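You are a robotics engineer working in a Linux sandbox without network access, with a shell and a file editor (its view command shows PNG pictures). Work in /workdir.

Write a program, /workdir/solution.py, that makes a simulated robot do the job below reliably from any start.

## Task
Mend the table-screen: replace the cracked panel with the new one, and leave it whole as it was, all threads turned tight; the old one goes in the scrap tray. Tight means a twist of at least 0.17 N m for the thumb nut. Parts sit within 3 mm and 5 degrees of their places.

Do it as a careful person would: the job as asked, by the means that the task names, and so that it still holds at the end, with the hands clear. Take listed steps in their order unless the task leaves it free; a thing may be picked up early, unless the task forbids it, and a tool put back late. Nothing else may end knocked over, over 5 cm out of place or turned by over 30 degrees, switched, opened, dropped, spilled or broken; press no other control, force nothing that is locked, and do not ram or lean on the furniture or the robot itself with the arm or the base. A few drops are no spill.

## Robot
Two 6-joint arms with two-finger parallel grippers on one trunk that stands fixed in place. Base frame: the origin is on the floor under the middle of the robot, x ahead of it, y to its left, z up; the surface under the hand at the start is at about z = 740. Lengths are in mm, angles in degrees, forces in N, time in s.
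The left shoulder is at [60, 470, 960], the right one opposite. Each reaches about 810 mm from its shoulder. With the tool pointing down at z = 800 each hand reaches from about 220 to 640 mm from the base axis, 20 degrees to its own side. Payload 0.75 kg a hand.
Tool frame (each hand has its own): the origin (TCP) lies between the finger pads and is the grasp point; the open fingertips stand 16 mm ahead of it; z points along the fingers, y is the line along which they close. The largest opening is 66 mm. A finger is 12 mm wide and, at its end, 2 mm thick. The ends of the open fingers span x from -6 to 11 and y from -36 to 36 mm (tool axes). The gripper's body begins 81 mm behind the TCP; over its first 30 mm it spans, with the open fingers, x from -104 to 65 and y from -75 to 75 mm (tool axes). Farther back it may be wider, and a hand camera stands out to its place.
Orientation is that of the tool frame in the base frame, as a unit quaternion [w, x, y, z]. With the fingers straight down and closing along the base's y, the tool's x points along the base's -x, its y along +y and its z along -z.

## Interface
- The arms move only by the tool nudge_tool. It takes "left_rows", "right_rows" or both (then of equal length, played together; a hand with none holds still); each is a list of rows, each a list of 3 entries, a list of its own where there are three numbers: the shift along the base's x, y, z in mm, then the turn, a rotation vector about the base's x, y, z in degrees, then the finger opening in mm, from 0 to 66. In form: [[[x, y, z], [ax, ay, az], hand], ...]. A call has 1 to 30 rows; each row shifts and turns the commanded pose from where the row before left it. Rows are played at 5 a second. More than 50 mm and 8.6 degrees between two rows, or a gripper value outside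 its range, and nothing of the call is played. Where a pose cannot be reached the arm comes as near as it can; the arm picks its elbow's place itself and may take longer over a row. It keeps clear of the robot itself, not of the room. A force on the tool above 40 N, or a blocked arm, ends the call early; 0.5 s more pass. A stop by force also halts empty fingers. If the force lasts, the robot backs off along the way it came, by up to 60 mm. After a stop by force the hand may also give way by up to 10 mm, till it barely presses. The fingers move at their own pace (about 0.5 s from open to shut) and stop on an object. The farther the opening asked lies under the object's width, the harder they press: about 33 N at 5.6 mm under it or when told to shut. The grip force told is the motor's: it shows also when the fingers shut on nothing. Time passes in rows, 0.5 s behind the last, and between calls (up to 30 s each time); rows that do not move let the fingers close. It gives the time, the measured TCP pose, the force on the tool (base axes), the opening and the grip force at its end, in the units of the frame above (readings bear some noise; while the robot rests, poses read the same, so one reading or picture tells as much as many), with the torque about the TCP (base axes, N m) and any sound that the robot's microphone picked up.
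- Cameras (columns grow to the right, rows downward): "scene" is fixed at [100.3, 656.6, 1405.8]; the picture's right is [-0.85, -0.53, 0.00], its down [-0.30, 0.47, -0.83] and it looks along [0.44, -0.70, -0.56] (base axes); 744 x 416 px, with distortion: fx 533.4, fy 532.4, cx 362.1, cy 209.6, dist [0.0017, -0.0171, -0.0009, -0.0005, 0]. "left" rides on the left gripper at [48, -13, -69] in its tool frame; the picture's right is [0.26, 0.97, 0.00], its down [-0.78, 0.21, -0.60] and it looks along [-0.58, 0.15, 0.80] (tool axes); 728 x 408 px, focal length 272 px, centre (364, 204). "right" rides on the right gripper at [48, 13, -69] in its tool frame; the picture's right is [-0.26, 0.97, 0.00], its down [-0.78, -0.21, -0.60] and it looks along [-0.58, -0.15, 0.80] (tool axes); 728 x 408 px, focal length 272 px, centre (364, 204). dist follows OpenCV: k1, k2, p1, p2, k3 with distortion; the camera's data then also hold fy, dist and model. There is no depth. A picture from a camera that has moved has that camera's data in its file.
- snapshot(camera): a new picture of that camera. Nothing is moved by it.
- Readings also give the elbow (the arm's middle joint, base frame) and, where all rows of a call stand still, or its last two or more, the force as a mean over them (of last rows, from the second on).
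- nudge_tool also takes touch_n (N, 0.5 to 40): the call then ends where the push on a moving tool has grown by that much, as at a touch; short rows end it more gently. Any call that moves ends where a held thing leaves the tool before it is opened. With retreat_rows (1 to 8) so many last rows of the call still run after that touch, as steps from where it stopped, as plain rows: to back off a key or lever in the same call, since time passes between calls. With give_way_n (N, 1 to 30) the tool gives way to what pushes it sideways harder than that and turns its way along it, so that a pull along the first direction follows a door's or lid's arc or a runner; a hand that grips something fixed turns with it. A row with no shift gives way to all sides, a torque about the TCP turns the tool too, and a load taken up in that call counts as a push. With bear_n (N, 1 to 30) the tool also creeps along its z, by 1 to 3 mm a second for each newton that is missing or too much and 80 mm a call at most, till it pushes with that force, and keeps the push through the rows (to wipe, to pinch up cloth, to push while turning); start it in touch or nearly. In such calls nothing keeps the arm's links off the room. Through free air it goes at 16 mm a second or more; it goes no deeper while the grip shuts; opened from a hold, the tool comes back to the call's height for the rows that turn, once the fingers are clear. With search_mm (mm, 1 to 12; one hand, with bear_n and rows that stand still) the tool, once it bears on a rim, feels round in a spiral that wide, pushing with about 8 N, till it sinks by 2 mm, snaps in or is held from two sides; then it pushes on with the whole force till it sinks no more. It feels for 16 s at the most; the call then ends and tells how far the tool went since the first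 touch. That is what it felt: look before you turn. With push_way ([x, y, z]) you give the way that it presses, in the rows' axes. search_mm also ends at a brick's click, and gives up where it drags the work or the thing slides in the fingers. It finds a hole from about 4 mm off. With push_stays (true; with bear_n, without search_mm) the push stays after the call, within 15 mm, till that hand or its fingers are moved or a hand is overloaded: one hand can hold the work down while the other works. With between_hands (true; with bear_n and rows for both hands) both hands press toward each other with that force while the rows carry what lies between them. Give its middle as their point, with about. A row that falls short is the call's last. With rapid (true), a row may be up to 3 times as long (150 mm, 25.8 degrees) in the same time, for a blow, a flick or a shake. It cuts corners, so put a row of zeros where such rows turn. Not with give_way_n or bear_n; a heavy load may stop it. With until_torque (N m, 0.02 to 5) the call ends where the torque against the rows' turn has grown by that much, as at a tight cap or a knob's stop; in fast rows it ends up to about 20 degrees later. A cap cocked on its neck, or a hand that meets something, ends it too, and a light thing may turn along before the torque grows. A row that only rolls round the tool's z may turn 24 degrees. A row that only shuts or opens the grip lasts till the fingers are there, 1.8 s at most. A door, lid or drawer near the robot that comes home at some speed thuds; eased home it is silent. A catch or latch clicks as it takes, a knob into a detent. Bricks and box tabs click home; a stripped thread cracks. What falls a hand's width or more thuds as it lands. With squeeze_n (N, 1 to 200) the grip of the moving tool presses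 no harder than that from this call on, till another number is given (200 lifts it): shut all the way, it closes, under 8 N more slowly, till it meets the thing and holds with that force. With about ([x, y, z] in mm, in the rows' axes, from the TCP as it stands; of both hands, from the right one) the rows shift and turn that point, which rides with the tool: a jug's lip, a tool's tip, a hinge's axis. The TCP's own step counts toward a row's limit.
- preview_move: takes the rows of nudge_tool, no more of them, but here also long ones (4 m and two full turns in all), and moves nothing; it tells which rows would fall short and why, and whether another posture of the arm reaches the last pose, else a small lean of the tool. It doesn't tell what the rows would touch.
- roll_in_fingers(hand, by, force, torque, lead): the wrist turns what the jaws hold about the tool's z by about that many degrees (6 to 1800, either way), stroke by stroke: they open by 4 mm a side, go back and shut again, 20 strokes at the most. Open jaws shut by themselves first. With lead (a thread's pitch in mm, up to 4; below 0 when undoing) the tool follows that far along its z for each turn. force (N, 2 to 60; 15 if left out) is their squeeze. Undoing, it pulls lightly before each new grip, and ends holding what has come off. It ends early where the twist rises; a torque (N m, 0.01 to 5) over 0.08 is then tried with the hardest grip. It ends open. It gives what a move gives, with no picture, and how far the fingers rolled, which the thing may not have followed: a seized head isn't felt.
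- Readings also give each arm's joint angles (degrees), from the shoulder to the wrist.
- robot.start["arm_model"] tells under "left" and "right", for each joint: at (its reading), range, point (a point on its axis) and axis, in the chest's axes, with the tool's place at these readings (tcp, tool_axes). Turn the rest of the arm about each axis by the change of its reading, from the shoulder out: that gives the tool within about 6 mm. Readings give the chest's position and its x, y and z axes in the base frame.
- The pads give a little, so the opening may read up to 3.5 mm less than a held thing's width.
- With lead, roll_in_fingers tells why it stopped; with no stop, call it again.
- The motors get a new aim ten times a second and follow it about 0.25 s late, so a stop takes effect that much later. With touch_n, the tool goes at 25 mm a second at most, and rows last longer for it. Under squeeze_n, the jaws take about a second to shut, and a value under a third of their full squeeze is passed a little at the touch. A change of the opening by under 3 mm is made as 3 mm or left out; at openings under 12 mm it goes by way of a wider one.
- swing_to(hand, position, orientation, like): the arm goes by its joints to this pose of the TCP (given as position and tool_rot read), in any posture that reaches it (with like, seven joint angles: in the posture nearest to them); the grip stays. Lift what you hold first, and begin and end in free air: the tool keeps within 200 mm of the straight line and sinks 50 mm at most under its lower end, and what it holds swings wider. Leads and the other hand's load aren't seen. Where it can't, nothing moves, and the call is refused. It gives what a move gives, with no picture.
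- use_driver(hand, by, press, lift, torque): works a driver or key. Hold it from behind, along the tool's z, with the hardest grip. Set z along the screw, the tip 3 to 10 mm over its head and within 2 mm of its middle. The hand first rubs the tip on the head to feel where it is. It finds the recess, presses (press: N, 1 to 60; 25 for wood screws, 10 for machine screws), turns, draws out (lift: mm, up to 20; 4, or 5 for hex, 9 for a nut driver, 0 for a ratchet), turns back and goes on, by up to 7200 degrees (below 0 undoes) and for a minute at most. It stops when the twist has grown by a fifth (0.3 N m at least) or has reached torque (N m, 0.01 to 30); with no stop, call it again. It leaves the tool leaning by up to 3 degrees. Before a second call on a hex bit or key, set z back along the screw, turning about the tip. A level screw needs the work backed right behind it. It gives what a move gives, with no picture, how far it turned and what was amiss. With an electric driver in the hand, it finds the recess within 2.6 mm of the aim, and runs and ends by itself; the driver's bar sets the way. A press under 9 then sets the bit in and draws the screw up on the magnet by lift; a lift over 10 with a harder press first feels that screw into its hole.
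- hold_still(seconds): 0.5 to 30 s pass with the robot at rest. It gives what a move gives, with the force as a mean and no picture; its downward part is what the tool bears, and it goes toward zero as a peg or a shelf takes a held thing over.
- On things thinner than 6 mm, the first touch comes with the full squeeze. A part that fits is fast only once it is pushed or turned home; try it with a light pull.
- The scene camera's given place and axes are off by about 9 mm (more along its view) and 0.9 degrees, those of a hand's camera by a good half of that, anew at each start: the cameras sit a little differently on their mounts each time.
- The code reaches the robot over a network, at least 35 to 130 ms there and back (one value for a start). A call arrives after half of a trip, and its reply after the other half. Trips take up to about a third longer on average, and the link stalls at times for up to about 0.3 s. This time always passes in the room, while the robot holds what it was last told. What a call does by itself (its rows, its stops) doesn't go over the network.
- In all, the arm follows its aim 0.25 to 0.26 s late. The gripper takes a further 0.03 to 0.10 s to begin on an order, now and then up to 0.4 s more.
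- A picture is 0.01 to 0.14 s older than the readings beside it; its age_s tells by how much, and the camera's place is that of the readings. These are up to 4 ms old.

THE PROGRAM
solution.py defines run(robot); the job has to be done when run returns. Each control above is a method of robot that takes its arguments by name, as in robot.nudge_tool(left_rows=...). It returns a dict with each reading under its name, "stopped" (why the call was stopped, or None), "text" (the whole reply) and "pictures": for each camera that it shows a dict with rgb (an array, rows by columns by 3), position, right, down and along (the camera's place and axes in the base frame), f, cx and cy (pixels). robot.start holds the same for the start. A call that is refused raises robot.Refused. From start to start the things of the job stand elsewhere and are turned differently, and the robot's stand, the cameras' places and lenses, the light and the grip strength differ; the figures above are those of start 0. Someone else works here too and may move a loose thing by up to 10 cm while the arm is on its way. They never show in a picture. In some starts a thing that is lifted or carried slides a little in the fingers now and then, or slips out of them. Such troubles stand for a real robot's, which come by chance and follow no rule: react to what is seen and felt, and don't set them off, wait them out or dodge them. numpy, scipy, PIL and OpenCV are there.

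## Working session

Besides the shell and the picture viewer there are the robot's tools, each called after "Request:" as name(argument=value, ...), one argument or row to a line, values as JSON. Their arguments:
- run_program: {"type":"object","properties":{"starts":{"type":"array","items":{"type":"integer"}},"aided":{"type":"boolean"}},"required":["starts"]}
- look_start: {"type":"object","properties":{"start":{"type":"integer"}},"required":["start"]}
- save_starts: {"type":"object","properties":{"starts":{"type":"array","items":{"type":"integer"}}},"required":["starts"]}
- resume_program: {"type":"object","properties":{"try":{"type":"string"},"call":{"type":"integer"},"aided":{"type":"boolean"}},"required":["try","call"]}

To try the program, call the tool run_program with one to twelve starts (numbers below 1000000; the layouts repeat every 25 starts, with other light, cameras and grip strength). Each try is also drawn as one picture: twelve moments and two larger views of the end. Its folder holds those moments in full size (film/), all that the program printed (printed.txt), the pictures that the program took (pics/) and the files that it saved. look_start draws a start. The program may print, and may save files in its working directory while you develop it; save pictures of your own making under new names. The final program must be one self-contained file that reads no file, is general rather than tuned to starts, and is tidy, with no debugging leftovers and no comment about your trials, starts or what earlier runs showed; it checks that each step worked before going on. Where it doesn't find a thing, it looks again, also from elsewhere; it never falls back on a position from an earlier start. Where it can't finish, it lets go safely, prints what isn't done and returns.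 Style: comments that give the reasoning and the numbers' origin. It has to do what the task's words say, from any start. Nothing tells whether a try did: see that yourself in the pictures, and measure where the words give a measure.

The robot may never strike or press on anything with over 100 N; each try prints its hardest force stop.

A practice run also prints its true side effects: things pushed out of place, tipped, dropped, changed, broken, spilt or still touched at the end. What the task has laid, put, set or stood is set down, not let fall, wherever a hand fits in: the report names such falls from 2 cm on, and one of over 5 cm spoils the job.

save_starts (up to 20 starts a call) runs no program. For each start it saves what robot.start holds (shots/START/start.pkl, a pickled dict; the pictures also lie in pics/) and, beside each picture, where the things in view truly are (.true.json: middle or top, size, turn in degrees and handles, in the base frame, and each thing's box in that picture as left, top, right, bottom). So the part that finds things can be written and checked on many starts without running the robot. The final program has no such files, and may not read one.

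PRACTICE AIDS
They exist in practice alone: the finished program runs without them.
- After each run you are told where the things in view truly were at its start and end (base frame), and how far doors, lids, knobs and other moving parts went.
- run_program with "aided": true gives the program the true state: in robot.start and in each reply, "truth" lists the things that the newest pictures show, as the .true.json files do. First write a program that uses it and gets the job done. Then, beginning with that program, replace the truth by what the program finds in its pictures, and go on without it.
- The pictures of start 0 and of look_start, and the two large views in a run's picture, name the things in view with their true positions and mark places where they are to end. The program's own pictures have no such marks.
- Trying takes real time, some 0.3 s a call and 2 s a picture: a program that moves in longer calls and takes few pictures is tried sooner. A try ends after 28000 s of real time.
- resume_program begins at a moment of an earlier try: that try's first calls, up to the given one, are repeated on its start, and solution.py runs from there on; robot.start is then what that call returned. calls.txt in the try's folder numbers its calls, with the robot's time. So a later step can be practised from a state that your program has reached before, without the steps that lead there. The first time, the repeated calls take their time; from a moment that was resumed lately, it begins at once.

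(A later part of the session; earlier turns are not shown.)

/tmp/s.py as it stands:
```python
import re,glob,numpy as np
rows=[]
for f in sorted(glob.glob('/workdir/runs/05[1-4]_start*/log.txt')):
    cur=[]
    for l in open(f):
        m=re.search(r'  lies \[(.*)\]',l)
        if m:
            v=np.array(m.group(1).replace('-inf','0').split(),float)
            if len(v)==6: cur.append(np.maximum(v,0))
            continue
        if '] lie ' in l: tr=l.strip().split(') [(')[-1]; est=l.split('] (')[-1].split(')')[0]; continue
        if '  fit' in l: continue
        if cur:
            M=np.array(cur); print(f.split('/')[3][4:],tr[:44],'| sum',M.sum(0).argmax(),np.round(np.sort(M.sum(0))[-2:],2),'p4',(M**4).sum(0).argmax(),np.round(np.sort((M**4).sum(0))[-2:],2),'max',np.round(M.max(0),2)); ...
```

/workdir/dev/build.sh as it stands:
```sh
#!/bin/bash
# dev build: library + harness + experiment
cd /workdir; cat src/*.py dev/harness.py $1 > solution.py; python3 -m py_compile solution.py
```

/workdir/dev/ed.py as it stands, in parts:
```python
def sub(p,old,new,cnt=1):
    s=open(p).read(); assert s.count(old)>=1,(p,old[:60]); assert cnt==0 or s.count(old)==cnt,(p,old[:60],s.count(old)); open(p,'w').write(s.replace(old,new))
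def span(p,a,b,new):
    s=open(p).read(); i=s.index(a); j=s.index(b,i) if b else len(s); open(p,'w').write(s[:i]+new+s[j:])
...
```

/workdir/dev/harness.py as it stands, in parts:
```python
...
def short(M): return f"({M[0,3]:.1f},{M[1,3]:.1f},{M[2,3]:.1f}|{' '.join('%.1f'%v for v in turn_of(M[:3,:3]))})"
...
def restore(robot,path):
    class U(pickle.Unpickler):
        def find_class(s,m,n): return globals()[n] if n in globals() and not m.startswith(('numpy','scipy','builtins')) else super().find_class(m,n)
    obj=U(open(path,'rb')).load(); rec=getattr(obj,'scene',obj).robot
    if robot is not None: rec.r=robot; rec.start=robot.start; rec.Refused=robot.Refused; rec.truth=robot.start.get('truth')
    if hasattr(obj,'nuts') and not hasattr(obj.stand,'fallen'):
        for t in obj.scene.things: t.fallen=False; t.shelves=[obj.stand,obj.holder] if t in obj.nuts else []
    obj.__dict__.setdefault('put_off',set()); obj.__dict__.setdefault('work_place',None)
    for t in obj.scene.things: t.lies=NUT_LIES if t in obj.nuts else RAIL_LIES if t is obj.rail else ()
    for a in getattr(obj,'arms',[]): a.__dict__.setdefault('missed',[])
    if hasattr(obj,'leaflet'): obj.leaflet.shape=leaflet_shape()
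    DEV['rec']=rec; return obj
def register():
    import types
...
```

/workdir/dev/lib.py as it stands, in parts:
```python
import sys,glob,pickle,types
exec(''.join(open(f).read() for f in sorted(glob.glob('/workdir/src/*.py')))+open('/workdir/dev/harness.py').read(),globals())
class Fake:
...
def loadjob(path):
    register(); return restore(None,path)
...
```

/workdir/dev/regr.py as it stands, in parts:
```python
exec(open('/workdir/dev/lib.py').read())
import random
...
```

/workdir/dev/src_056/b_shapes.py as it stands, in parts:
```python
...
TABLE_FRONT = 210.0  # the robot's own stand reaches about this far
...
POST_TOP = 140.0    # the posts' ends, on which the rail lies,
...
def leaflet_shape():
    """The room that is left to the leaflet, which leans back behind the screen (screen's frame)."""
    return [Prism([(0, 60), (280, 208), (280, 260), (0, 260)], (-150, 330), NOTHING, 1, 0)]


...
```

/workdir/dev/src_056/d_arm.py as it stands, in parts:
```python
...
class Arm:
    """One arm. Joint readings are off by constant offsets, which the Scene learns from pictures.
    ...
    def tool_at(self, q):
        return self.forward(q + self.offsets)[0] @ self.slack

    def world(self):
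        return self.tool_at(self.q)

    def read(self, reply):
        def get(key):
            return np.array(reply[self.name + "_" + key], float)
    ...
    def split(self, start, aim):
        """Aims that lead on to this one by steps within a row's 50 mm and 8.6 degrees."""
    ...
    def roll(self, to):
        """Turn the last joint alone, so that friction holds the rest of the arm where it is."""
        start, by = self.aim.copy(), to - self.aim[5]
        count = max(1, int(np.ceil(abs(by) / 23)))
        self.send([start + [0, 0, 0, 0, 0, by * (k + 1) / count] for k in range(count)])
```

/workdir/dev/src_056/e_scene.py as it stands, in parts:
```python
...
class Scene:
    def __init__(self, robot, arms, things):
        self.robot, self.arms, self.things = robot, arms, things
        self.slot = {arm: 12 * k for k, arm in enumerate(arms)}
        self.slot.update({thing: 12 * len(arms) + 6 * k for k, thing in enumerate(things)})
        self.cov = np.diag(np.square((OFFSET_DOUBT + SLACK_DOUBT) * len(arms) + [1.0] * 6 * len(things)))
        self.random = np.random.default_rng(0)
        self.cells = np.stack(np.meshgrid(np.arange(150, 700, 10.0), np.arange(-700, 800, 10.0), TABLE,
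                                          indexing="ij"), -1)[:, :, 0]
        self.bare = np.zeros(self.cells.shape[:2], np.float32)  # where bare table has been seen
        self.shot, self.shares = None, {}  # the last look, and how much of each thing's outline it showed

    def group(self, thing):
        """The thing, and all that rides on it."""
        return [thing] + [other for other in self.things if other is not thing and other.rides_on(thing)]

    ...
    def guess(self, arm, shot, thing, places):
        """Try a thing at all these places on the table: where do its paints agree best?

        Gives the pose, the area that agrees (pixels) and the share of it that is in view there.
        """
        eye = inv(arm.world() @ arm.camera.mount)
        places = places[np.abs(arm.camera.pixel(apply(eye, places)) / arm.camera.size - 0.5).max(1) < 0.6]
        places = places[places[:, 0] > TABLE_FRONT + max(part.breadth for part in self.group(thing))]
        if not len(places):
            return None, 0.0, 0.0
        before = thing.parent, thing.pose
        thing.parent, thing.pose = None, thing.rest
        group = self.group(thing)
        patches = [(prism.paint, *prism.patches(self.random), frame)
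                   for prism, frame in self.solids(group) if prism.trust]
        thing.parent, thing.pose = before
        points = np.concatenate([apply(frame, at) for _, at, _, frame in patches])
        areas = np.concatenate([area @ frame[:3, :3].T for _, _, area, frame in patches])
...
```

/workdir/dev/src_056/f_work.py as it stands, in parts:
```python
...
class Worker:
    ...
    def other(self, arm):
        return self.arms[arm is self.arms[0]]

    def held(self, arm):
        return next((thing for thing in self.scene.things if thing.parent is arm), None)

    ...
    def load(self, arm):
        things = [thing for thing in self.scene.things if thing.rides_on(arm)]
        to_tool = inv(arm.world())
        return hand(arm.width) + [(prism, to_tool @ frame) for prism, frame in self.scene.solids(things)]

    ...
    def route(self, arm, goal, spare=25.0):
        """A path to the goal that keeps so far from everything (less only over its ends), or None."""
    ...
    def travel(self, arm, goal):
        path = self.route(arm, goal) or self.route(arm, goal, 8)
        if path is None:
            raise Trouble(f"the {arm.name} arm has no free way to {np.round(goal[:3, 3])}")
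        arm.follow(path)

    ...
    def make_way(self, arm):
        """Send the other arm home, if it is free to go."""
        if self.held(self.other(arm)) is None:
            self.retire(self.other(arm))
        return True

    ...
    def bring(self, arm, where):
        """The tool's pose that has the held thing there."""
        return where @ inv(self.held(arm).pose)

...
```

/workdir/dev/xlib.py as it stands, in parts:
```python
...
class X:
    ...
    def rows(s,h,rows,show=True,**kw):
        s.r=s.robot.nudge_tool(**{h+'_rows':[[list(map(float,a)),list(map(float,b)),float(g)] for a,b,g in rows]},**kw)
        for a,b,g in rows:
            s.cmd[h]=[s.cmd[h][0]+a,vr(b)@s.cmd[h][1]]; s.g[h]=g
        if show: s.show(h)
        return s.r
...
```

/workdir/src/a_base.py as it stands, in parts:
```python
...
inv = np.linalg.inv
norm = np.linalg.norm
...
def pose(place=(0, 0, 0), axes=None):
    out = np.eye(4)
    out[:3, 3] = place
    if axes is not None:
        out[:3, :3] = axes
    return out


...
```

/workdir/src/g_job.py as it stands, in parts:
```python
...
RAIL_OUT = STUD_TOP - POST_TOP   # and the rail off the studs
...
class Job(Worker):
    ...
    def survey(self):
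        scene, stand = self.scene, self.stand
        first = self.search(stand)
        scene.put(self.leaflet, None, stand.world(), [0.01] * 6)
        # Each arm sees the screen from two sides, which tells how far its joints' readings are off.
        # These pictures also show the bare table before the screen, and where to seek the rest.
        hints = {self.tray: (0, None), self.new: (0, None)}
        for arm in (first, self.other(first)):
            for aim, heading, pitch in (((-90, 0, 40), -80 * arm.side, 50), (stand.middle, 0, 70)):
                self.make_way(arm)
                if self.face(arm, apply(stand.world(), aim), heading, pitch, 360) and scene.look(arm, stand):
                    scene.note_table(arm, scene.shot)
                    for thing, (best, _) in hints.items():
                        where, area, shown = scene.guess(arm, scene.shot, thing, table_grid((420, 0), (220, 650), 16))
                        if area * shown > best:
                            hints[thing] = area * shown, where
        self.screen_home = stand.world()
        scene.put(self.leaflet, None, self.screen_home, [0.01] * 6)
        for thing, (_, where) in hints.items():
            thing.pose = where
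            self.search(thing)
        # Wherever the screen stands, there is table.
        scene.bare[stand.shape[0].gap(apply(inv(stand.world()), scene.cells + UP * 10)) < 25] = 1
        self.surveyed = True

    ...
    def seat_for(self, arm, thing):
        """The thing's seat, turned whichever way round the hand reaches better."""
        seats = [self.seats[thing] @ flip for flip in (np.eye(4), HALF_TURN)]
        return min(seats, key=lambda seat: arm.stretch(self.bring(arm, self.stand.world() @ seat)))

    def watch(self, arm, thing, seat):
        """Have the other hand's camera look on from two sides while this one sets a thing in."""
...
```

```bash
cd /workdir && cat src/d_arm.py; sed -n 325,380p runs/058_start402/calls.txt | cut -c1-200
```

```text
# ---------------------------------------------------------------------------------------------
# Arms
# ---------------------------------------------------------------------------------------------
JOINTS = [0, 1, 3, 4, 5, 6]  # of the seven that are read; the third is fixed
# From shoulder to wrist is 606 mm with the elbow straight. The last 13 mm take 24 degrees of
# the elbow, where the arm is no longer to be steered finely.
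REACH = 593.0


class Friction:
    """How far each joint stops short of its aim: a sag by its load, and friction against its way.

    The lag is the sum of five terms, each with a factor that a Kalman filter learns: the load,
    the way, the way times the load, and two more that hold only near the present posture.
    """
    HALF = np.array([0.17, 0.75, 0.4, 0.2, 0.2, 0.22])  # usual friction, in degrees of lag

    def __init__(self):
        self.factors = np.zeros((6, 5))
        self.factors[:, 1] = self.HALF
        self.factors[1:3, 0] = 0.6
        self.cov = np.array([np.diag(np.square(half * np.array([1, 0.4, 0.3, 0.3, 0.1]))) for half in self.HALF])

    @staticmethod
    def terms(load, way):
        return np.c_[load, way, way * np.abs(load), np.ones(6), way]

    def lag(self, load, way):
        return (self.terms(load, way) * self.factors).sum(1)

    def forget(self, travel):
        """What holds near one posture fades over some 20 degrees of travel."""
        kept = np.exp(-travel / 20)
        fade = np.array([1, 1, 1, kept, kept])
        self.factors *= fade
        self.cov *= np.outer(fade, fade)
        self.cov += (1.01 - kept ** 2) * self.HALF[:, None, None] ** 2 * np.diag([0, 0, 0, 0.2, 0.1]) ** 2

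    def learn(self, load, way, lag, moved):
        terms = self.terms(load, way)
        miss = np.clip(lag - self.lag(load, way), -1, 1)
        for j in np.flatnonzero(way):
            if abs(moved[j]) < 0.01:
                miss[j] += 0.15 * way[j] * self.HALF[j]  # it has not moved: the friction is still higher
            gain = self.cov[j] @ terms[j] / (terms[j] @ self.cov[j] @ terms[j] + 0.1 ** 2)
            self.factors[j] += gain * miss[j]
            self.cov[j] -= np.outer(gain, terms[j] @ self.cov[j])


class Arm:
    """One arm. Joint readings are off by constant offsets, which the Scene learns from pictures.

    Each joint also stops short of its aim by its friction, up to a degree (8 mm at the hand).
    The arm keeps track of its aim and of that lag both ways, and aims beyond by just as much.
    """

    def __init__(self, robot, name):
        start = robot.start
        model = start["arm_model"][name]
        chest = pose(start["chest position"], np.array(start["chest axes"]).T)
        self.robot, self.name = robot, name
        self.side = 1 if name == "left" else -1
        self.axes = np.array(model["axis"])[JOINTS] @ chest[:3, :3].T
        self.axes /= norm(self.axes, axis=1)[:, None]
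        self.pivots = apply(chest, np.array(model["point"])[JOINTS])
        self.at = np.array(model["at"])[JOINTS]
        self.limits = np.array(model["range"])[JOINTS]
        self.rest = chest @ pose(model["tcp"], Rotation.from_matrix(np.array(model["tool_axes"]).T).as_matrix())
        self.shoulder = self.pivots[1]
        self.hand_length = norm(self.rest[:3, 3] - self.pivots[4])
        self.spin = np.sign(self.axes[5] @ self.rest[:3, 2])  # the last joint's way about the tool's z
        self.offsets = np.zeros(6)
        self.slack = np.eye(4)  # what the offsets leave unexplained at this posture
        self.travel = 0.0       # joint travel since the last picture
        self.missed = []        # postures of which it fell short, as it keeps clear of the robot itself
        self.read(start)
        self.camera = Camera(start["pictures"][name], self.world())
        self.first_shot = start["pictures"][name]["rgb"], self.width, self.world()
        self.opening = 66.0
        self.friction = Friction()
        self.aim, self.command = self.q.copy(), self.forward(self.q)[0]

    # -- geometry --

    def forward(self, q):
        """The tool's pose at these joint angles, and its twist for a degree of each joint."""
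        frame, axes, pivots = np.eye(4), [], []
        for axis, pivot, spin in zip(self.axes, self.pivots, turn(self.axes * (q - self.at)[:, None])):
            axes.append(frame[:3, :3] @ axis)
            pivots.append(frame[:3, :3] @ pivot + frame[:3, 3])
            frame = frame @ pose(pivot - spin @ pivot, spin)
        tool = frame @ self.rest
        return tool, np.r_[np.array(axes).T, np.cross(axes, tool[:3, 3] - np.array(pivots)).T * RAD]

    def stretch(self, tool):
        return norm(tool[:3, 3] - self.hand_length * tool[:3, 2] - self.shoulder)

    def solve(self, tool, seed):
        """The joint angles nearest to the seed that give this pose, or None."""
        if self.stretch(tool) > REACH + 10:
            return None
        q = np.array(seed, float)
        scale = np.array([4, 4, 4, 1, 1, 1.0])
        for _ in range(60):
            now, slopes = self.forward(q)
            miss = between(now, tool) * scale
            if norm(miss) < 0.01:
                return q
            slopes = slopes * scale[:, None]
            step = np.linalg.solve(slopes.T @ slopes + 0.01 * np.eye(6), slopes.T @ miss)
            q += step * min(1, 15 / np.abs(step).max())
        return None

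    def posture(self, tool, seed=None):
        """Joint readings that put the tool truly there, clear of the joints' limits, or None."""
        if seed is None:
            # Elbow up and wrist bent down, with the waist turned to the wrist.
            wrist = tool[:3, 3] - self.hand_length * tool[:3, 2] - self.shoulder
            waist = np.degrees(np.arctan2(wrist[1], wrist[0])) * self.axes[0, 2]
            seed = [waist, 20, 70, 0, 80, 0]
            seed[5] = np.clip(between(self.forward(seed)[0], tool)[:3] @ tool[:3, 2] * self.spin, -150, 150)
        q = self.solve(tool @ inv(self.slack), seed + self.offsets)
        if q is None:
            return None
        q -= self.offsets
        if abs(q[5]) > 180:
            q[5] = wrap(q[5])
        inside = (q > self.limits[:, 0] + 2).all() and (q < self.limits[:, 1] - 2).all()
        return q if inside and sum(np.abs(q - missed).max() < 8 for missed in self.missed) < 2 else None

    def reaches(self, tool):
        """If there is a posture for this pose, and the robot lets the hand so near to its platform."""
        q = self.posture(tool)
        return q is not None and (apply(self.forward(q)[0], GUARDED)[:, ::2] > (180, 842)).any(1).all()

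    def tool_at(self, q):
        return self.forward(q + self.offsets)[0] @ self.slack

    def world(self):
        return self.tool_at(self.q)

    def read(self, reply):
        def get(key):
            return np.array(reply[self.name + "_" + key], float)
        # Angles are told to 0.1 degree, the place to 0.1 mm: together they are finer than either.
        told = pose(get("position"), Rotation.from_quat(np.roll(get("tool_rot"), -1)).as_matrix())
        q = get("joint angles")[JOINTS]
        tool, slopes = self.forward(q)
        weight = np.array([0.25, 0.25, 0.25, 0.1, 0.1, 0.1])
        q += np.linalg.solve(slopes.T @ (slopes * weight[:, None]) + np.eye(6),
                             slopes.T @ (weight * between(tool, told)))
        if hasattr(self, "q"):
            self.travel += norm((q - self.q) * [1, 1, 1, 1, 1, 0.3])
        self.q = q
        self.width, self.squeeze = float(get("grip_width")), float(get("grasp_force"))
        self.twist = float(get("torque") @ told[:3, 2])

    # -- motion --

    def loads(self, q):
        """Gravity's torque on each joint, as a share of about the most that it can be."""
        tool, slopes = self.forward(q)
        sink = slopes[5] / RAD + np.cross(slopes[:3].T, -0.6 * self.hand_length * tool[:3, 2])[:, 2]
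        return sink / [530, 530, 300, 80, 80, 80]

    def row_to(self, aim, opening):
        """The row that takes the command to this aim. The robot rounds shifts to 0.1 mm."""
        step = between(self.command, self.forward(aim)[0])
        shift, spin = np.round(step[3:], 1), np.round(step[:3], 2)
        self.command = pose(self.command[:3, 3] + shift, turn(spin) @ self.command[:3, :3])
        self.aim, self.opening = np.array(aim), opening
        return [shift.tolist(), spin.tolist(), float(opening)]

    def send(self, aims, opening=None, **options):
        """Play joint aims, one a row."""
        opening = self.opening if opening is None else opening
        aims = [part for last, aim in zip([self.aim] + aims, aims) for part in self.split(last, aim)]
        for k in range(0, len(aims), 30):
            rows = [self.row_to(aim, opening) for aim in aims[k:k + 30]]
            reply = self.robot.nudge_tool(**{self.name + "_rows": rows}, **options)
            self.read(reply)
            if reply["stopped"]:
                # A stop leaves the robot's aim unknown; a swing to where the arm is sets it anew.
                self.swing(self.at_ease())
                raise Trouble(f"the {self.name} arm was {reply['stopped']}")

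    def swing(self, q):
        """Go to these joint readings by swing_to, which makes the robot's aim known."""
        told = self.forward(q)[0]
        quaternion = np.roll(Rotation.from_matrix(told[:3, :3]).as_quat(), 1)
        self.read(self.robot.swing_to(hand=self.name, position=told[:3, 3].tolist(),
                                      orientation=quaternion.tolist(), like=np.insert(q, 2, 0).tolist()))
        self.aim, self.command = np.array(q), told

    def follow(self, path, learn=True, ease=True):
        """Go through these joint readings, one a row. Then ease the joints, or else keep pushing."""
        before = self.q.copy()
        steps = np.diff([before] + list(path), axis=0)
        # A joint that has under 0.04 degrees to go (0.3 mm at the hand) is left alone.
        live = np.abs(np.array(path) - before).max(0) > 0.04
        way, aims = np.zeros(6), []
        for k, q in enumerate(path):
            ahead = steps[k:k + 2].sum(0)
            way = np.where(live & (np.abs(ahead) > 0.003), np.sign(ahead), way)
            lag = self.friction.lag(self.loads(q), way)
            if k == 0 and len(path) > 1:
                aims.append(before + lag)  # the first row only takes up the friction
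            aims.append(q + lag)
        pull, load = aims[-1], self.loads(path[-1])
        aims += [pull, path[-1] + self.friction.lag(load, 0 * way) if ease else pull]
        self.send(aims)
        if np.abs(self.q - path[-1]).max() > 6:
            self.missed.append(path[-1])
            self.swing(self.at_ease())
            raise Trouble(f"the {self.name} arm fell short")
        self.friction.forget(norm(self.q - before))
        if learn:
            self.friction.learn(load, way, pull - self.q, self.q - before)

    def split(self, start, aim):
        """Aims that lead on to this one by steps within a row's 50 mm and 8.6 degrees."""
        step = between(self.forward(start)[0], self.forward(aim)[0])
        only_rolls = norm((aim - start)[:5]) < 1e-6
        if norm(step[:3]) < (23.5 if only_rolls else 8.5) and norm(step[3:]) < 49:
            return [aim]
        middle = (start + aim) / 2
        return self.split(start, middle) + self.split(middle, aim)

    @staticmethod
    def paced(count):
        """Fractions of the way for so many full rows, with a gentle start and end."""
        pace = np.array([1.0] if count <= 1 else [0.5] + [1.0] * (count - 1) + [0.5, 0.2])
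        return np.cumsum(pace) / pace.sum()

    def straight(self, start, goal, speed):
        """The tool's poses, one a row, on a straight line (speed in mm/s)."""
        step = between(start, goal)
        count = int(np.ceil(5 * max(norm(step[3:]) / speed, norm(step[:3]) / 30)))
        return [pose(start[:3, 3] + part * step[3:], turn(part * step[:3]) @ start[:3, :3])
                for part in self.paced(count)]

    def trace(self, tools, q):
        """The postures that lead on from this one through these poses without a jump, or None."""
        path = [q]
        for tool in tools:
            path.append(self.posture(tool, path[-1]))
            if path[-1] is None or np.abs(path[-1] - path[-2]).max() > 60:
                return None
        return path[1:]

    def smooth(self, stops):
        """If straight lines through these poses keep well off the joints' limits and a straight wrist."""
        q = self.posture(stops[0])
        tools = [tool for start, goal in zip(stops, stops[1:]) for tool in self.straight(start, goal, 150)]
        path = None if q is None else self.trace(tools, q)
        return path is not None and all(q[4] > 20 and (np.abs(q - self.limits.T) > 8).all() for q in path)

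    def line(self, goal, speed=100.0, **manner):
        path = self.trace(self.straight(self.world(), goal, speed), self.q)
        if path is None:
            raise Trouble(f"the {self.name} arm can't reach {np.round(goal[:3, 3])}")
        self.follow(path, **manner)

    def touch_down(self, goal, beyond):
        """Lower the tool by short steps toward a pose till it is held up. False if it sinks this far past.

        Friction hides a light touch from the force reading, but the soft arm simply stays behind.
        Friction alone may hold a step up too, so a stall well above the goal has to come twice.
        """
        # Near its shoulder the arm is stiffer, and the steps are shorter.
        step, stalls = min(5, norm((goal[:3, 3] - self.shoulder)[:2]) / 80), 0
        while True:
            height = self.world()[2, 3] - goal[2, 3]
            if height < -beyond or stalls > (height > 2):
                return height >= -beyond
            self.line(shifted(goal, UP * (height - step * (1 + 0.4 * stalls))), 25, learn=False)
            stalls = stalls + 1 if self.world()[2, 3] - goal[2, 3] > height - 0.3 * step else 0

    def joint_path(self, start, stop, speed=200.0):
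        """Rows from one posture to another by the joints, which keeps them inside their limits."""
        here = self.tool_at(start)
        step = between(here, self.tool_at(stop))
        rows = max(5 * norm(step[3:]) / speed, norm(step[:3]) / 7.5, np.abs(stop - start).max() / 7.5)
        path = []
        for part in self.paced(int(np.ceil(rows))):
            q = start + (stop - start) * part
            # Where the hand doesn't turn, it is mostly close to something, and goes straight.
            straight = None if norm(step[:3]) > 1 else self.posture(shifted(here, part * step[3:]), q)
            path.append(q if straight is None else straight)
        return path

    def settle(self, goal, within=0.8, tries=3):
        """Correct till the tool is at the goal. Returns how far off it stays.

        A small move ends about 1 mm from its aim, by chance, so it is simply made again.
        """
        for k in range(tries + 1):
            miss = between(self.world(), goal)
            off = max(norm(miss[3:] * [1, 1, 0.6]), 1.2 * norm(miss[:3]))
            if off < within or k == tries:
                return off
            self.line(goal, 30)

    def at_ease(self):
        """The aim at which the joints stay where they are, and push on nothing."""
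        return self.q + self.friction.lag(self.loads(self.q), np.zeros(6))

    def relax(self):
        self.send([self.at_ease()])

    def grip(self, opening, force=None):
        self.send([self.aim], opening, **({} if force is None else {"squeeze_n": force}))

    def roll(self, to):
        """Turn the last joint alone, so that friction holds the rest of the arm where it is."""
        start, by = self.aim.copy(), to - self.aim[5]
        count = max(1, int(np.ceil(abs(by) / 23)))
        self.send([start + [0, 0, 0, 0, 0, by * (k + 1) / count] for k in range(count)])


325 843.5 s nudge_tool
326 844.5 s nudge_tool
327 845.3 s nudge_tool
328 848.6 s nudge_tool
329 852.8 s nudge_tool
330 852.9 s snapshot
331 857.9 s nudge_tool
332 861.8 s nudge_tool
333 861.9 s snapshot
334 866.4 s nudge_tool
335 867.3 s nudge_tool
336 868.1 s nudge_tool
337 868.9 s nudge_tool
338 869.7 s nudge_tool
339 873.4 s nudge_tool
340 877.1 s nudge_tool
341 877.2 s snapshot
342 883.5 s nudge_tool
343 888.0 s nudge_tool
344 888.8 s swing_to
345 889.6 s nudge_tool
346 890.4 s nudge_tool
347 891.2 s nudge_tool
348 892.0 s nudge_tool
349 896.1 s nudge_tool
350 899.9 s nudge_tool
351 900.0 s snapshot
352 905.4 s nudge_tool
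353 909.7 s nudge_tool
354 909.8 s snapshot
355 914.7 s nudge_tool
356 915.7 s nudge_tool
357 916.5 s nudge_tool
358 917.3 s nudge_tool
359 918.1 s nudge_tool
360 921.8 s nudge_tool
361 925.6 s nudge_tool
362 925.7 s snapshot
363 930.9 s nudge_tool
364 935.2 s nudge_tool
365 936.0 s swing_to
366 936.8 s nudge_tool
367 937.6 s nudge_tool
368 938.3 s nudge_tool
369 939.1 s nudge_tool
370 942.9 s nudge_tool
371 946.9 s nudge_tool
372 947.0 s snapshot
373 953.0 s nudge_tool
374 958.5 s nudge_tool
375 958.6 s snapshot
376 963.5 s nudge_tool
377 964.3 s swing_to
```

```bash
cd /workdir && cat dev/pics.py dev/sheet.py; ls runs/058_start402/pics | head -40
```

```text
import cv2,numpy as np,sys
d=sys.argv[1]; import glob
ims=[]
for n in sys.argv[2:]:
    f=glob.glob(f'{d}/pics/{int(n):03d}_*.png')[0]; im=cv2.imread(f); cv2.putText(im,f.split('/')[-1],(4,400),0,.6,(0,255,255),1); ims.append(im)
if len(ims)%2: ims.append(ims[0]*0)
cv2.imwrite('/tmp/g.png',np.vstack([np.hstack(ims[i:i+2]) for i in range(0,len(ims),2)]))
import cv2,numpy as np,sys,glob
d=sys.argv[1]; ims=[cv2.imread(sorted(glob.glob(f'{d}/L{int(n):04d}_*.jpg'))[-1]) for n in sys.argv[2:]]
if len(ims)%2: ims.append(ims[0]*0)
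cv2.imwrite('/tmp/g.png',np.vstack([np.hstack(ims[i:i+2]) for i in range(0,len(ims),2)]))
334_left.json
334_left.png
336_left.json
336_left.png
338_left.json
338_left.png
340_left.json
340_left.png
342_left.json
342_left.png
344_left.json
344_left.png
348_right.json
348_right.png
351_left.json
351_left.png
354_right.json
354_right.png
356_right.json
356_right.png
358_right.json
358_right.png
362_left.json
362_left.png
364_left.json
364_left.png
367_right.json
367_right.png
374_left.json
374_left.png
377_right.json
377_right.png
387_left.json
387_left.png
397_left.json
397_left.png
400_right.json
400_right.png
410_left.json
410_left.png
```

```bash
cd /workdir && python3 dev/pics.py runs/058_start402 334 336 338 340 342 344 354 356
```

```text
(no output)
```

View /tmp/g.png

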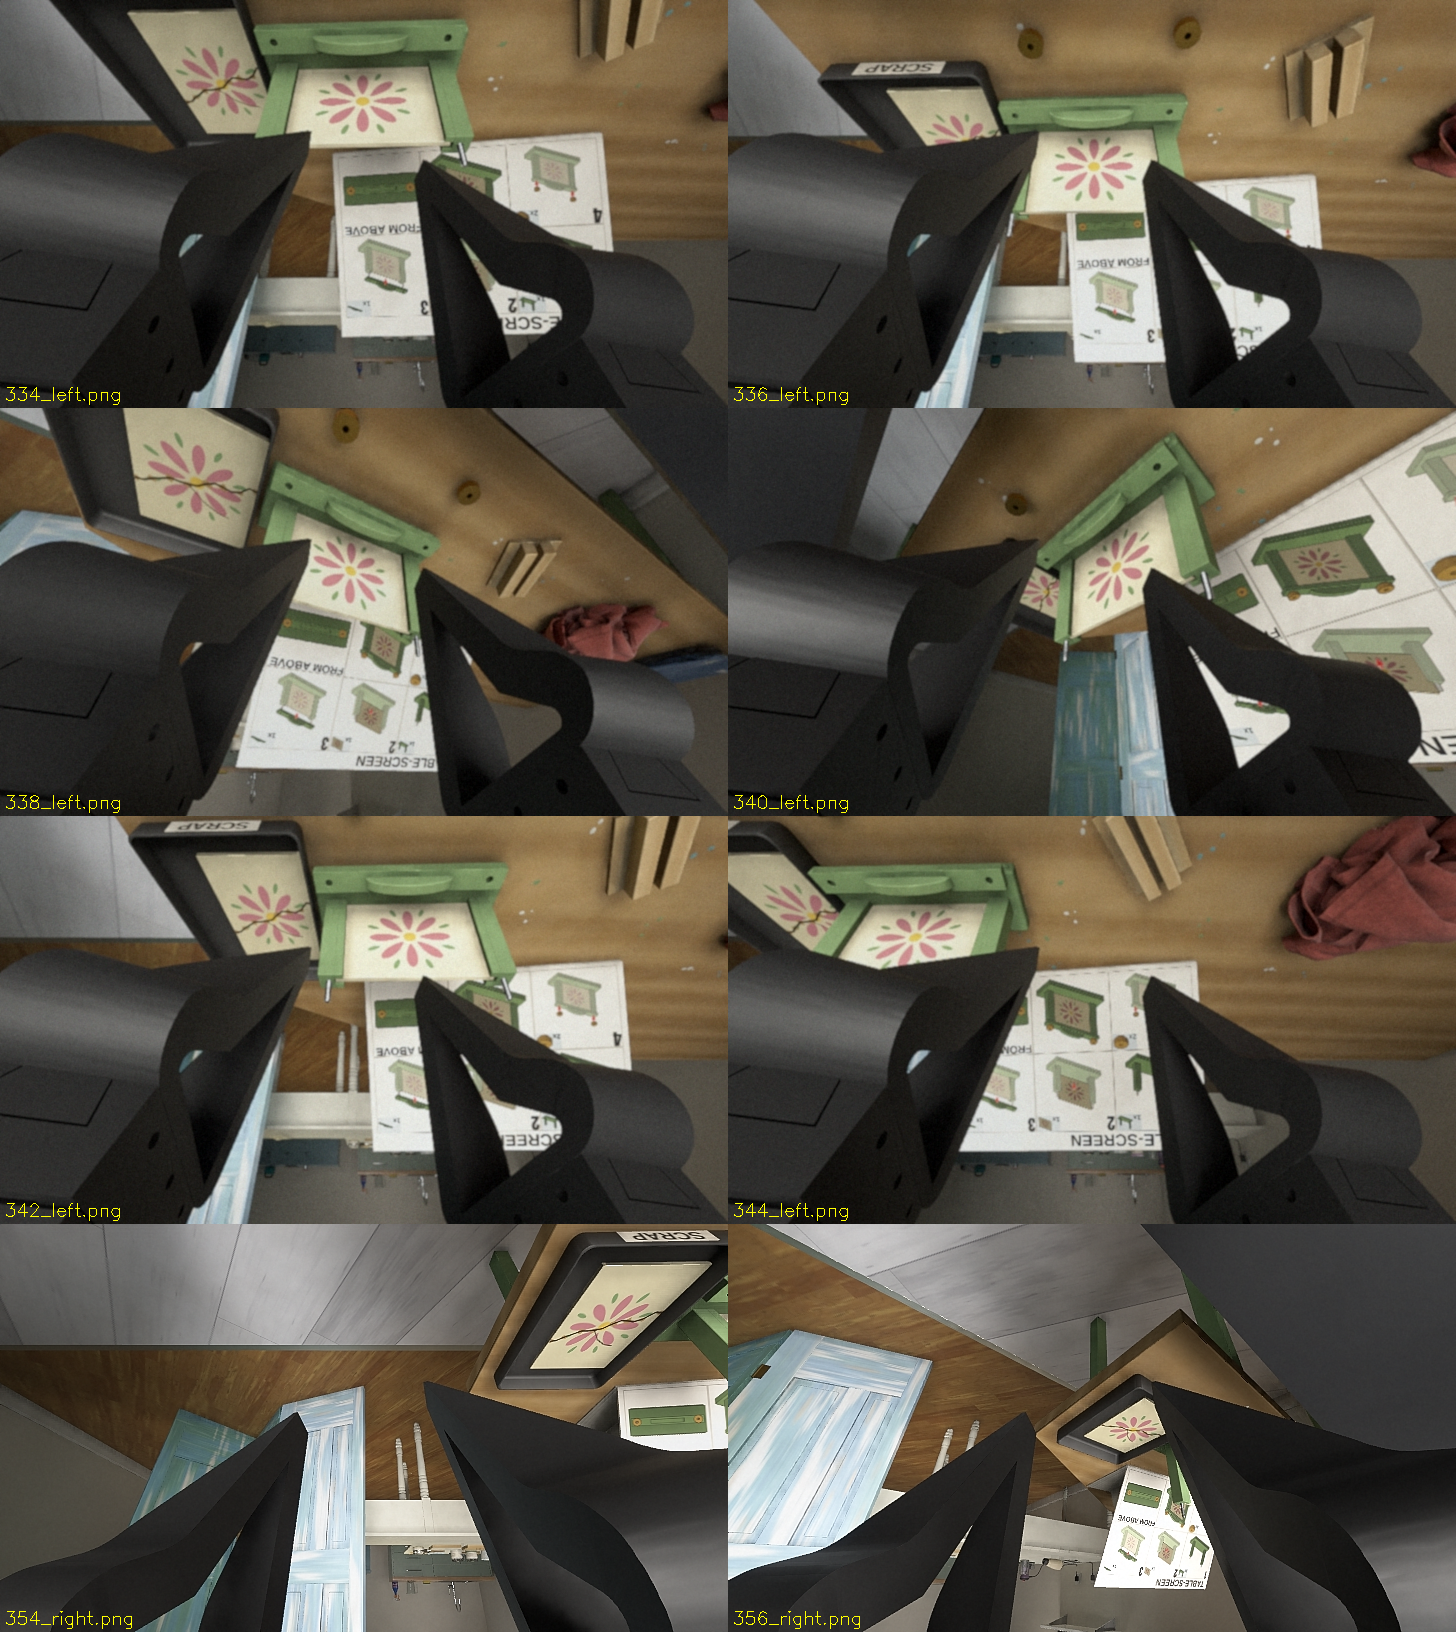

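```bash
cd /workdir; grep -l "STEP set_in" runs/05[0-7]*/log.txt runs/04[5-9]*/log.txt 2>/dev/null | while read f; do awk -v f=$f '/STEP fetch rail/{r=1} r&&/STEP set_in/{gsub(/\[/,"",$1); print f,$1,$NF; exit}' $f; done
```

```text
runs/057_start402/log.txt 282 right
runs/057_start406/log.txt 318 right
runs/057_start407/log.txt 297 left
runs/045_start101/log.txt 352 left
runs/045_start103/log.txt 350 left
runs/045_start104/log.txt 286 left
runs/045_start107/log.txt 293 left
runs/045_start109/log.txt 321 left
runs/045_start110/log.txt 269 left
runs/045_start111/log.txt 280 left
runs/045_start112/log.txt 284 right
runs/045_start115/log.txt 282 right
runs/045_start120/log.txt 290 left
runs/045_start122/log.txt 318 right
```

```bash
cd /workdir && cat > /tmp/t5.py <<'E'
exec(open('/workdir/dev/lib.py').read())
import time
log=lambda *a:None
cks="057_start402:282 057_start406:318 057_start407:297 045_start101:352 045_start103:350 045_start104:286 045_start107:293 045_start109:321 045_start110:269 045_start111:280 045_start112:284 045_start115:282 045_start120:290 045_start122:318".split()
def fol(self,path,**k): self.q=np.array(path[-1]); self.aim=self.q.copy()
Arm.follow=fol
Arm.grip=lambda self,o,f=None:setattr(self,'width',o)
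part=int(sys.argv[1])
for c in cks[part::2]:
  for across in (-35,-65):
    d,n=c.split(':'); job=loadjob(f'runs/{d}/ck_{n}.pkl'); st=job.stand
    arm=job.rail.parent; helper=job.other(arm); seat=job.seat_for(arm,job.rail)
    job.make_way(arm)
    job.travel(arm,job.bring(arm,st.world()@pose((across,0,RAIL_OUT+14))@seat))
    out=[]
    def rep(*a):
        eye=inv(st.world())@helper.world()@helper.camera.mount; t=np.array((0,25*helper.side,POST_TOP-10)); v=t-eye[:3,3]
        out.append('head %.0f pitch %.0f dist %.0f'%(np.degrees(np.arctan2(v[1],v[0])),np.degrees(np.arcsin(-v[2]/norm(v))),norm(v))); return True
    job.scene.look=rep
    try: job.watch(arm,job.rail,seat)
    except Trouble as e: out.append(str(e))
    print(c,arm.name,across,short(st.world())[:12],out,flush=True)
E
(OMP_NUM_THREADS=1 python3 /tmp/t5.py 0 > /tmp/o0 2>&1 &); OMP_NUM_THREADS=1 python3 /tmp/t5.py 1 > /tmp/o1 2>&1; sleep 3; cat /tmp/o0 /tmp/o1
```

```text
057_start402:282 right -35 (404.2,51.6, ['head -30 pitch 30 dist 300', 'head -60 pitch 30 dist 300']
057_start402:282 right -65 (404.2,51.6, ['head -15 pitch 20 dist 300', 'head -60 pitch 30 dist 300']
057_start407:297 left -35 (376.3,101.4 ['head 15 pitch 30 dist 300', 'head 75 pitch 30 dist 250']
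057_start407:297 left -65 (376.3,101.4 ['head 15 pitch 20 dist 300', 'head 75 pitch 30 dist 250']
045_start103:350 left -35 (439.1,-33.4 ['head 15 pitch 30 dist 300', 'head 60 pitch 30 dist 250']
045_start103:350 left -65 (439.1,-33.4 ['head 30 pitch 30 dist 300', 'head 60 pitch 30 dist 300']
045_start107:293 left -35 (380.0,99.2, ['head 15 pitch 30 dist 300', 'head 60 pitch 30 dist 300']
045_start107:293 left -65 (380.0,99.2, ['head -0 pitch 20 dist 300', 'head 60 pitch 30 dist 300']
045_start110:269 left -35 (450.3,-4.4, ['head 15 pitch 30 dist 300', 'head 60 pitch 30 dist 250']
045_start110:269 left -65 (450.3,-4.4, ['head 30 pitch 30 dist 300', 'head 75 pitch 30 dist 250']
045_start112:284 right -35 (423.5,-40.4 ['head -15 pitch 30 dist 300', 'head -60 pitch 30 dist 250']
045_start112:284 right -65 (423.5,-40.4 ['head -15 pitch 20 dist 300', 'head -75 pitch 30 dist 250']
045_start120:290 left -35 (438.7,-4.3, ['head 30 pitch 30 dist 250', 'head 60 pitch 30 dist 250']
045_start120:290 left -65 (438.7,-4.3, ['head 15 pitch 30 dist 300', 'head 75 pitch 30 dist 250']
057_start406:318 right -35 (429.5,-37.6 ['head -15 pitch 30 dist 300', 'head -60 pitch 30 dist 300']
057_start406:318 right -65 (429.5,-37.6 ['head -15 pitch 20 dist 300', 'head -60 pitch 30 dist 300']
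045_start101:352 left -35 (385.7,99.7, ['head 30 pitch 30 dist 300', 'head 60 pitch 30 dist 300']
045_start101:352 left -65 (385.7,99.7, ['head -0 pitch 20 dist 300', 'head 60 pitch 30 dist 300']
045_start104:286 left -35 (378.7,100.2 ['head 30 pitch 30 dist 300', 'head 60 pitch 30 dist 250']
045_start104:286 left -65 (378.7,100.2 ['head 15 pitch 20 dist 300', 'head 75 pitch 30 dist 250']
045_start109:321 left -35 (432.2,25.4, ['head 15 pitch 30 dist 300', 'head 60 pitch 30 dist 250']
045_start109:321 left -65 (432.2,25.4, ['head 30 pitch 30 dist 300', 'head 75 pitch 30 dist 250']
045_start111:280 left -35 (341.4,123.4 ['head 30 pitch 30 dist 300', 'head 60 pitch 30 dist 300']
045_start111:280 left -65 (341.4,123.4 ['head -0 pitch 20 dist 300', 'head 60 pitch 30 dist 300']
045_start115:282 right -35 (443.7,-11.7 ['head -15 pitch 30 dist 300', 'head -60 pitch 30 dist 250']
045_start115:282 right -65 (443.7,-11.7 ['head -30 pitch 30 dist 300', 'head -75 pitch 30 dist 250']
045_start122:318 right -35 (430.2,27.4, ['head -15 pitch 30 dist 300', 'head -60 pitch 30 dist 250']
045_start122:318 right -65 (430.2,27.4, ['head -30 pitch 30 dist 300', 'head -45 pitch 30 dist 250']
```

```bash
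cd /workdir && cat > /tmp/t6.py <<'E'
import pickle,glob,numpy as np,os
for f in sorted(glob.glob('runs/0*/calls.pkl')):
    d=os.path.dirname(f)
    try: C,_=pickle.load(open(f,'rb'))
    except Exception as e: continue
    lg=open(d+'/log.txt').read() if os.path.exists(d+'/log.txt') else ''
    last={}; cmd={'left':66,'right':66}; held={}
    for n,name,k,r,txt in C:
        for s in ('left','right'):
            if s+'_grip_width' not in r: continue
            w=r[s+'_grip_width']; rows=k.get(s+'_rows')
            c0=cmd[s]
            if rows: cmd[s]=rows[-1][2]
            if s in last:
                lw,lp,lt=last[s]
                if c0==0 and cmd[s]==0 and lw>4 and w<1.5:
                    print(d[5:],n,s,name,'own' if rows else 'OTHER/static',len(rows or []),'w',lw,'from',np.round(lp),'to',np.round(r[s+'_position']),'held %.0fs'%(r['time']-held.get(s,0)),str(r.get('stopped'))[:40])
                if c0>0 and cmd[s]==0: held[s]=r['time']
            last[s]=(w,r[s+'_position'],r['time'])
E
python3 /tmp/t6.py
```

```text
019_start10 160 right nudge_tool own 30 w 23.7 from [444. -90. 936.] to [ 426. -106. 1035.] held 12s stopped in row 6 (right hand): the held 
029_start0 139 left nudge_tool own 1 w 15.0 from [439. 134. 912.] to [441. 137. 911.] held 58s stopped in row 1 (left hand): the held t
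033_start3 311 left nudge_tool own 15 w 22.7 from [435.  47. 910.] to [439.  52. 906.] held 6s stopped in row 13 (left hand): the held 
037_start16 84 left nudge_tool own 30 w 23.7 from [444.  88. 934.] to [399.  71. 949.] held 19s stopped in row 18 (left hand): the held 
045_start103 184 right nudge_tool own 18 w 23.9 from [ 442. -130.  937.] to [ 368. -125.  968.] held 15s stopped in row 6 (right hand): the held 
045_start103 329 left nudge_tool own 13 w 22.8 from [274.  47. 760.] to [273.  46. 789.] held 2s stopped in row 8 (left hand): the held t
045_start111 193 left nudge_tool own 22 w 22.8 from [338. 125. 943.] to [288. 462. 806.] held 11s stopped in row 21 (left hand): the held 
054_start170 156 right nudge_tool own 30 w 22.4 from [444. -97. 936.] to [407. -92. 949.] held 15s stopped in row 8 (right hand): the held 
054_start170 306 left nudge_tool own 13 w 10.9 from [250. 109. 770.] to [250. 109. 808.] held 3s stopped in row 9 (left hand): the held t
```

```bash
cd /workdir && cat dev/ed.py && python3 - <<'E'
exec(open('/workdir/dev/ed.py').read())
sub(S,"""        self.shot, self.shares = None, {}  # the last look""","""        self.span = -np.inf, np.inf                             # how far to either side things are sought
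        self.shot, self.shares = None, {}  # the last look""")
sub(S,"""        places = places[places[:, 0] > TABLE_FRONT + max(part.breadth for part in self.group(thing))]
""","""        places = places[places[:, 0] > TABLE_FRONT + max(part.breadth for part in self.group(thing))]
        places = places[(places[:, 1] > self.span[0]) & (places[:, 1] < self.span[1])]
""")
sub(J,"""        # Wherever the screen stands, there is table.
""","""        # Parts are parked between the tray and 170 mm past the holder, and may be moved by 100 mm or roll.
        # Farther out, a green table leg might pass for the rail.
        scene.span = self.tray.world()[1, 3] - 200, self.holder.world()[1, 3] + 370
        # Wherever the screen stands, there is table.
""")
sub('/workdir/dev/harness.py',"    if hasattr(obj,'leaflet'): obj.leaflet.shape=leaflet_shape()\n","    if hasattr(obj,'leaflet'): obj.leaflet.shape=leaflet_shape()\n    if hasattr(obj,'nuts') and not hasattr(obj.scene,'span'): obj.scene.span=(obj.tray.world()[1,3]-200,obj.holder.world()[1,3]+370) if obj.surveyed else (-np.inf,np.inf)\n")
E
cat > /tmp/t7.py <<'E'
exec(open('/workdir/dev/lib.py').read())
job=loadjob('runs/057_start402/ck_282.pkl'); st=job.stand
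arm=job.rail.parent; seat=job.seat_for(arm,job.rail)
path=job.route(arm,job.bring(arm,st.world()@pose((-35,0,RAIL_OUT+14))@seat))
for k,q in enumerate(path): print(k,'%.2f'%((k+1)/len(path)),short(arm.tool_at(q)@job.rail.pose))
E
python3 /tmp/t7.py
```

```text
def sub(p,old,new,cnt=1):
    s=open(p).read(); assert s.count(old)>=1,(p,old[:60]); assert cnt==0 or s.count(old)==cnt,(p,old[:60],s.count(old)); open(p,'w').write(s.replace(old,new))
def span(p,a,b,new):
    s=open(p).read(); i=s.index(a); j=s.index(b,i) if b else len(s); open(p,'w').write(s[:i]+new+s[j:])
B,C,A,S,W,J=['/workdir/src/%s.py'%n for n in('b_shapes','c_camera','d_arm','e_scene','f_work','g_job')]
0 0.08 (264.4,-53.9,792.0|-0.0 0.1 0.6)
1 0.15 (272.7,-38.4,810.8|-0.0 0.1 0.6)
2 0.23 (280.9,-22.9,829.6|-0.0 0.1 0.6)
3 0.31 (289.2,-7.4,848.4|-0.0 0.1 0.6)
4 0.38 (297.4,8.1,867.2|-0.0 0.1 0.6)
5 0.46 (305.7,23.6,886.0|-0.0 0.1 0.6)
6 0.54 (314.0,39.1,904.8|-0.0 0.1 0.6)
7 0.62 (318.1,46.8,914.2|-0.0 0.1 0.6)
8 0.69 (319.7,49.9,918.0|-0.0 0.1 0.6)
9 0.77 (330.9,50.0,918.0|0.2 0.1 1.5)
10 0.85 (353.7,50.0,918.0|0.2 0.1 1.5)
11 0.92 (365.0,50.0,918.0|0.2 0.1 1.5)
12 1.00 (369.6,50.0,918.0|0.2 0.1 1.5)
```

```bash
cd /workdir && echo "{'rail+':0.78}" > dev/drops.txt && dev/build.sh dev/e7.py
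```

```text
(no output)
```

Request:
resume_program(
  try="057_start402",
  call=282,
)

```text
start 402: the program ran to its end; ended at 937 s after 94 calls; force stops 0; side effects: screen stand was pushed out of place; screen nut0 is still touched; picture: runs/059_start402/film.png
truly, at the start (base frame, mm): new panel middle [341.0, 305.0, 807.0], turned 34.0 degrees; crest rail middle [440.0, 95.0, 894.0], turned -90.0 degrees; thumb nut middle [440.0, 183.0, 899.0], turned -90.0 degrees; thumb nut middle [440.0, 7.0, 899.0], turned -90.0 degrees; cracked panel middle [440.0, 95.0, 819.0], turned -90.0 degrees; scrap tray top [432.0, -148.0, 744.0], turned -89.0 degrees; slotted holder middle [341.0, 305.0, 755.0], turned 34.0 degrees; table screen stand middle [440.0, 95.0, 822.0], turned -90.0 degrees; scrap tray middle [432.0, -148.0, 755.0], turned -89.0 degrees; table screen leaflet middle [637.0, 219.0, 873.0], turned -84.0 degrees
truly, at the end (base frame, mm): new panel middle [408.0, 51.0, 819.0], turned -89.0 degrees; crest rail middle [409.0, 53.0, 894.0], turned -89.0 degrees; thumb nut middle [293.0, 139.0, 785.0], turned 109.0 degrees; thumb nut middle [301.0, -11.0, 747.0], turned 23.0 degrees; cracked panel middle [432.0, -126.0, 747.0], turned 1.0 degrees; scrap tray top [432.0, -148.0, 744.0], turned -89.0 degrees; table screen stand middle [408.0, 52.0, 822.0], turned -89.0 degrees; slotted holder middle [341.0, 305.0, 755.0], turned 34.0 degrees; scrap tray middle [432.0, -148.0, 755.0], turned -89.0 degrees; table screen leaflet middle [637.0, 219.0, 873.0], turned -84.0 degrees
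Trouble: test drop
stopped
```

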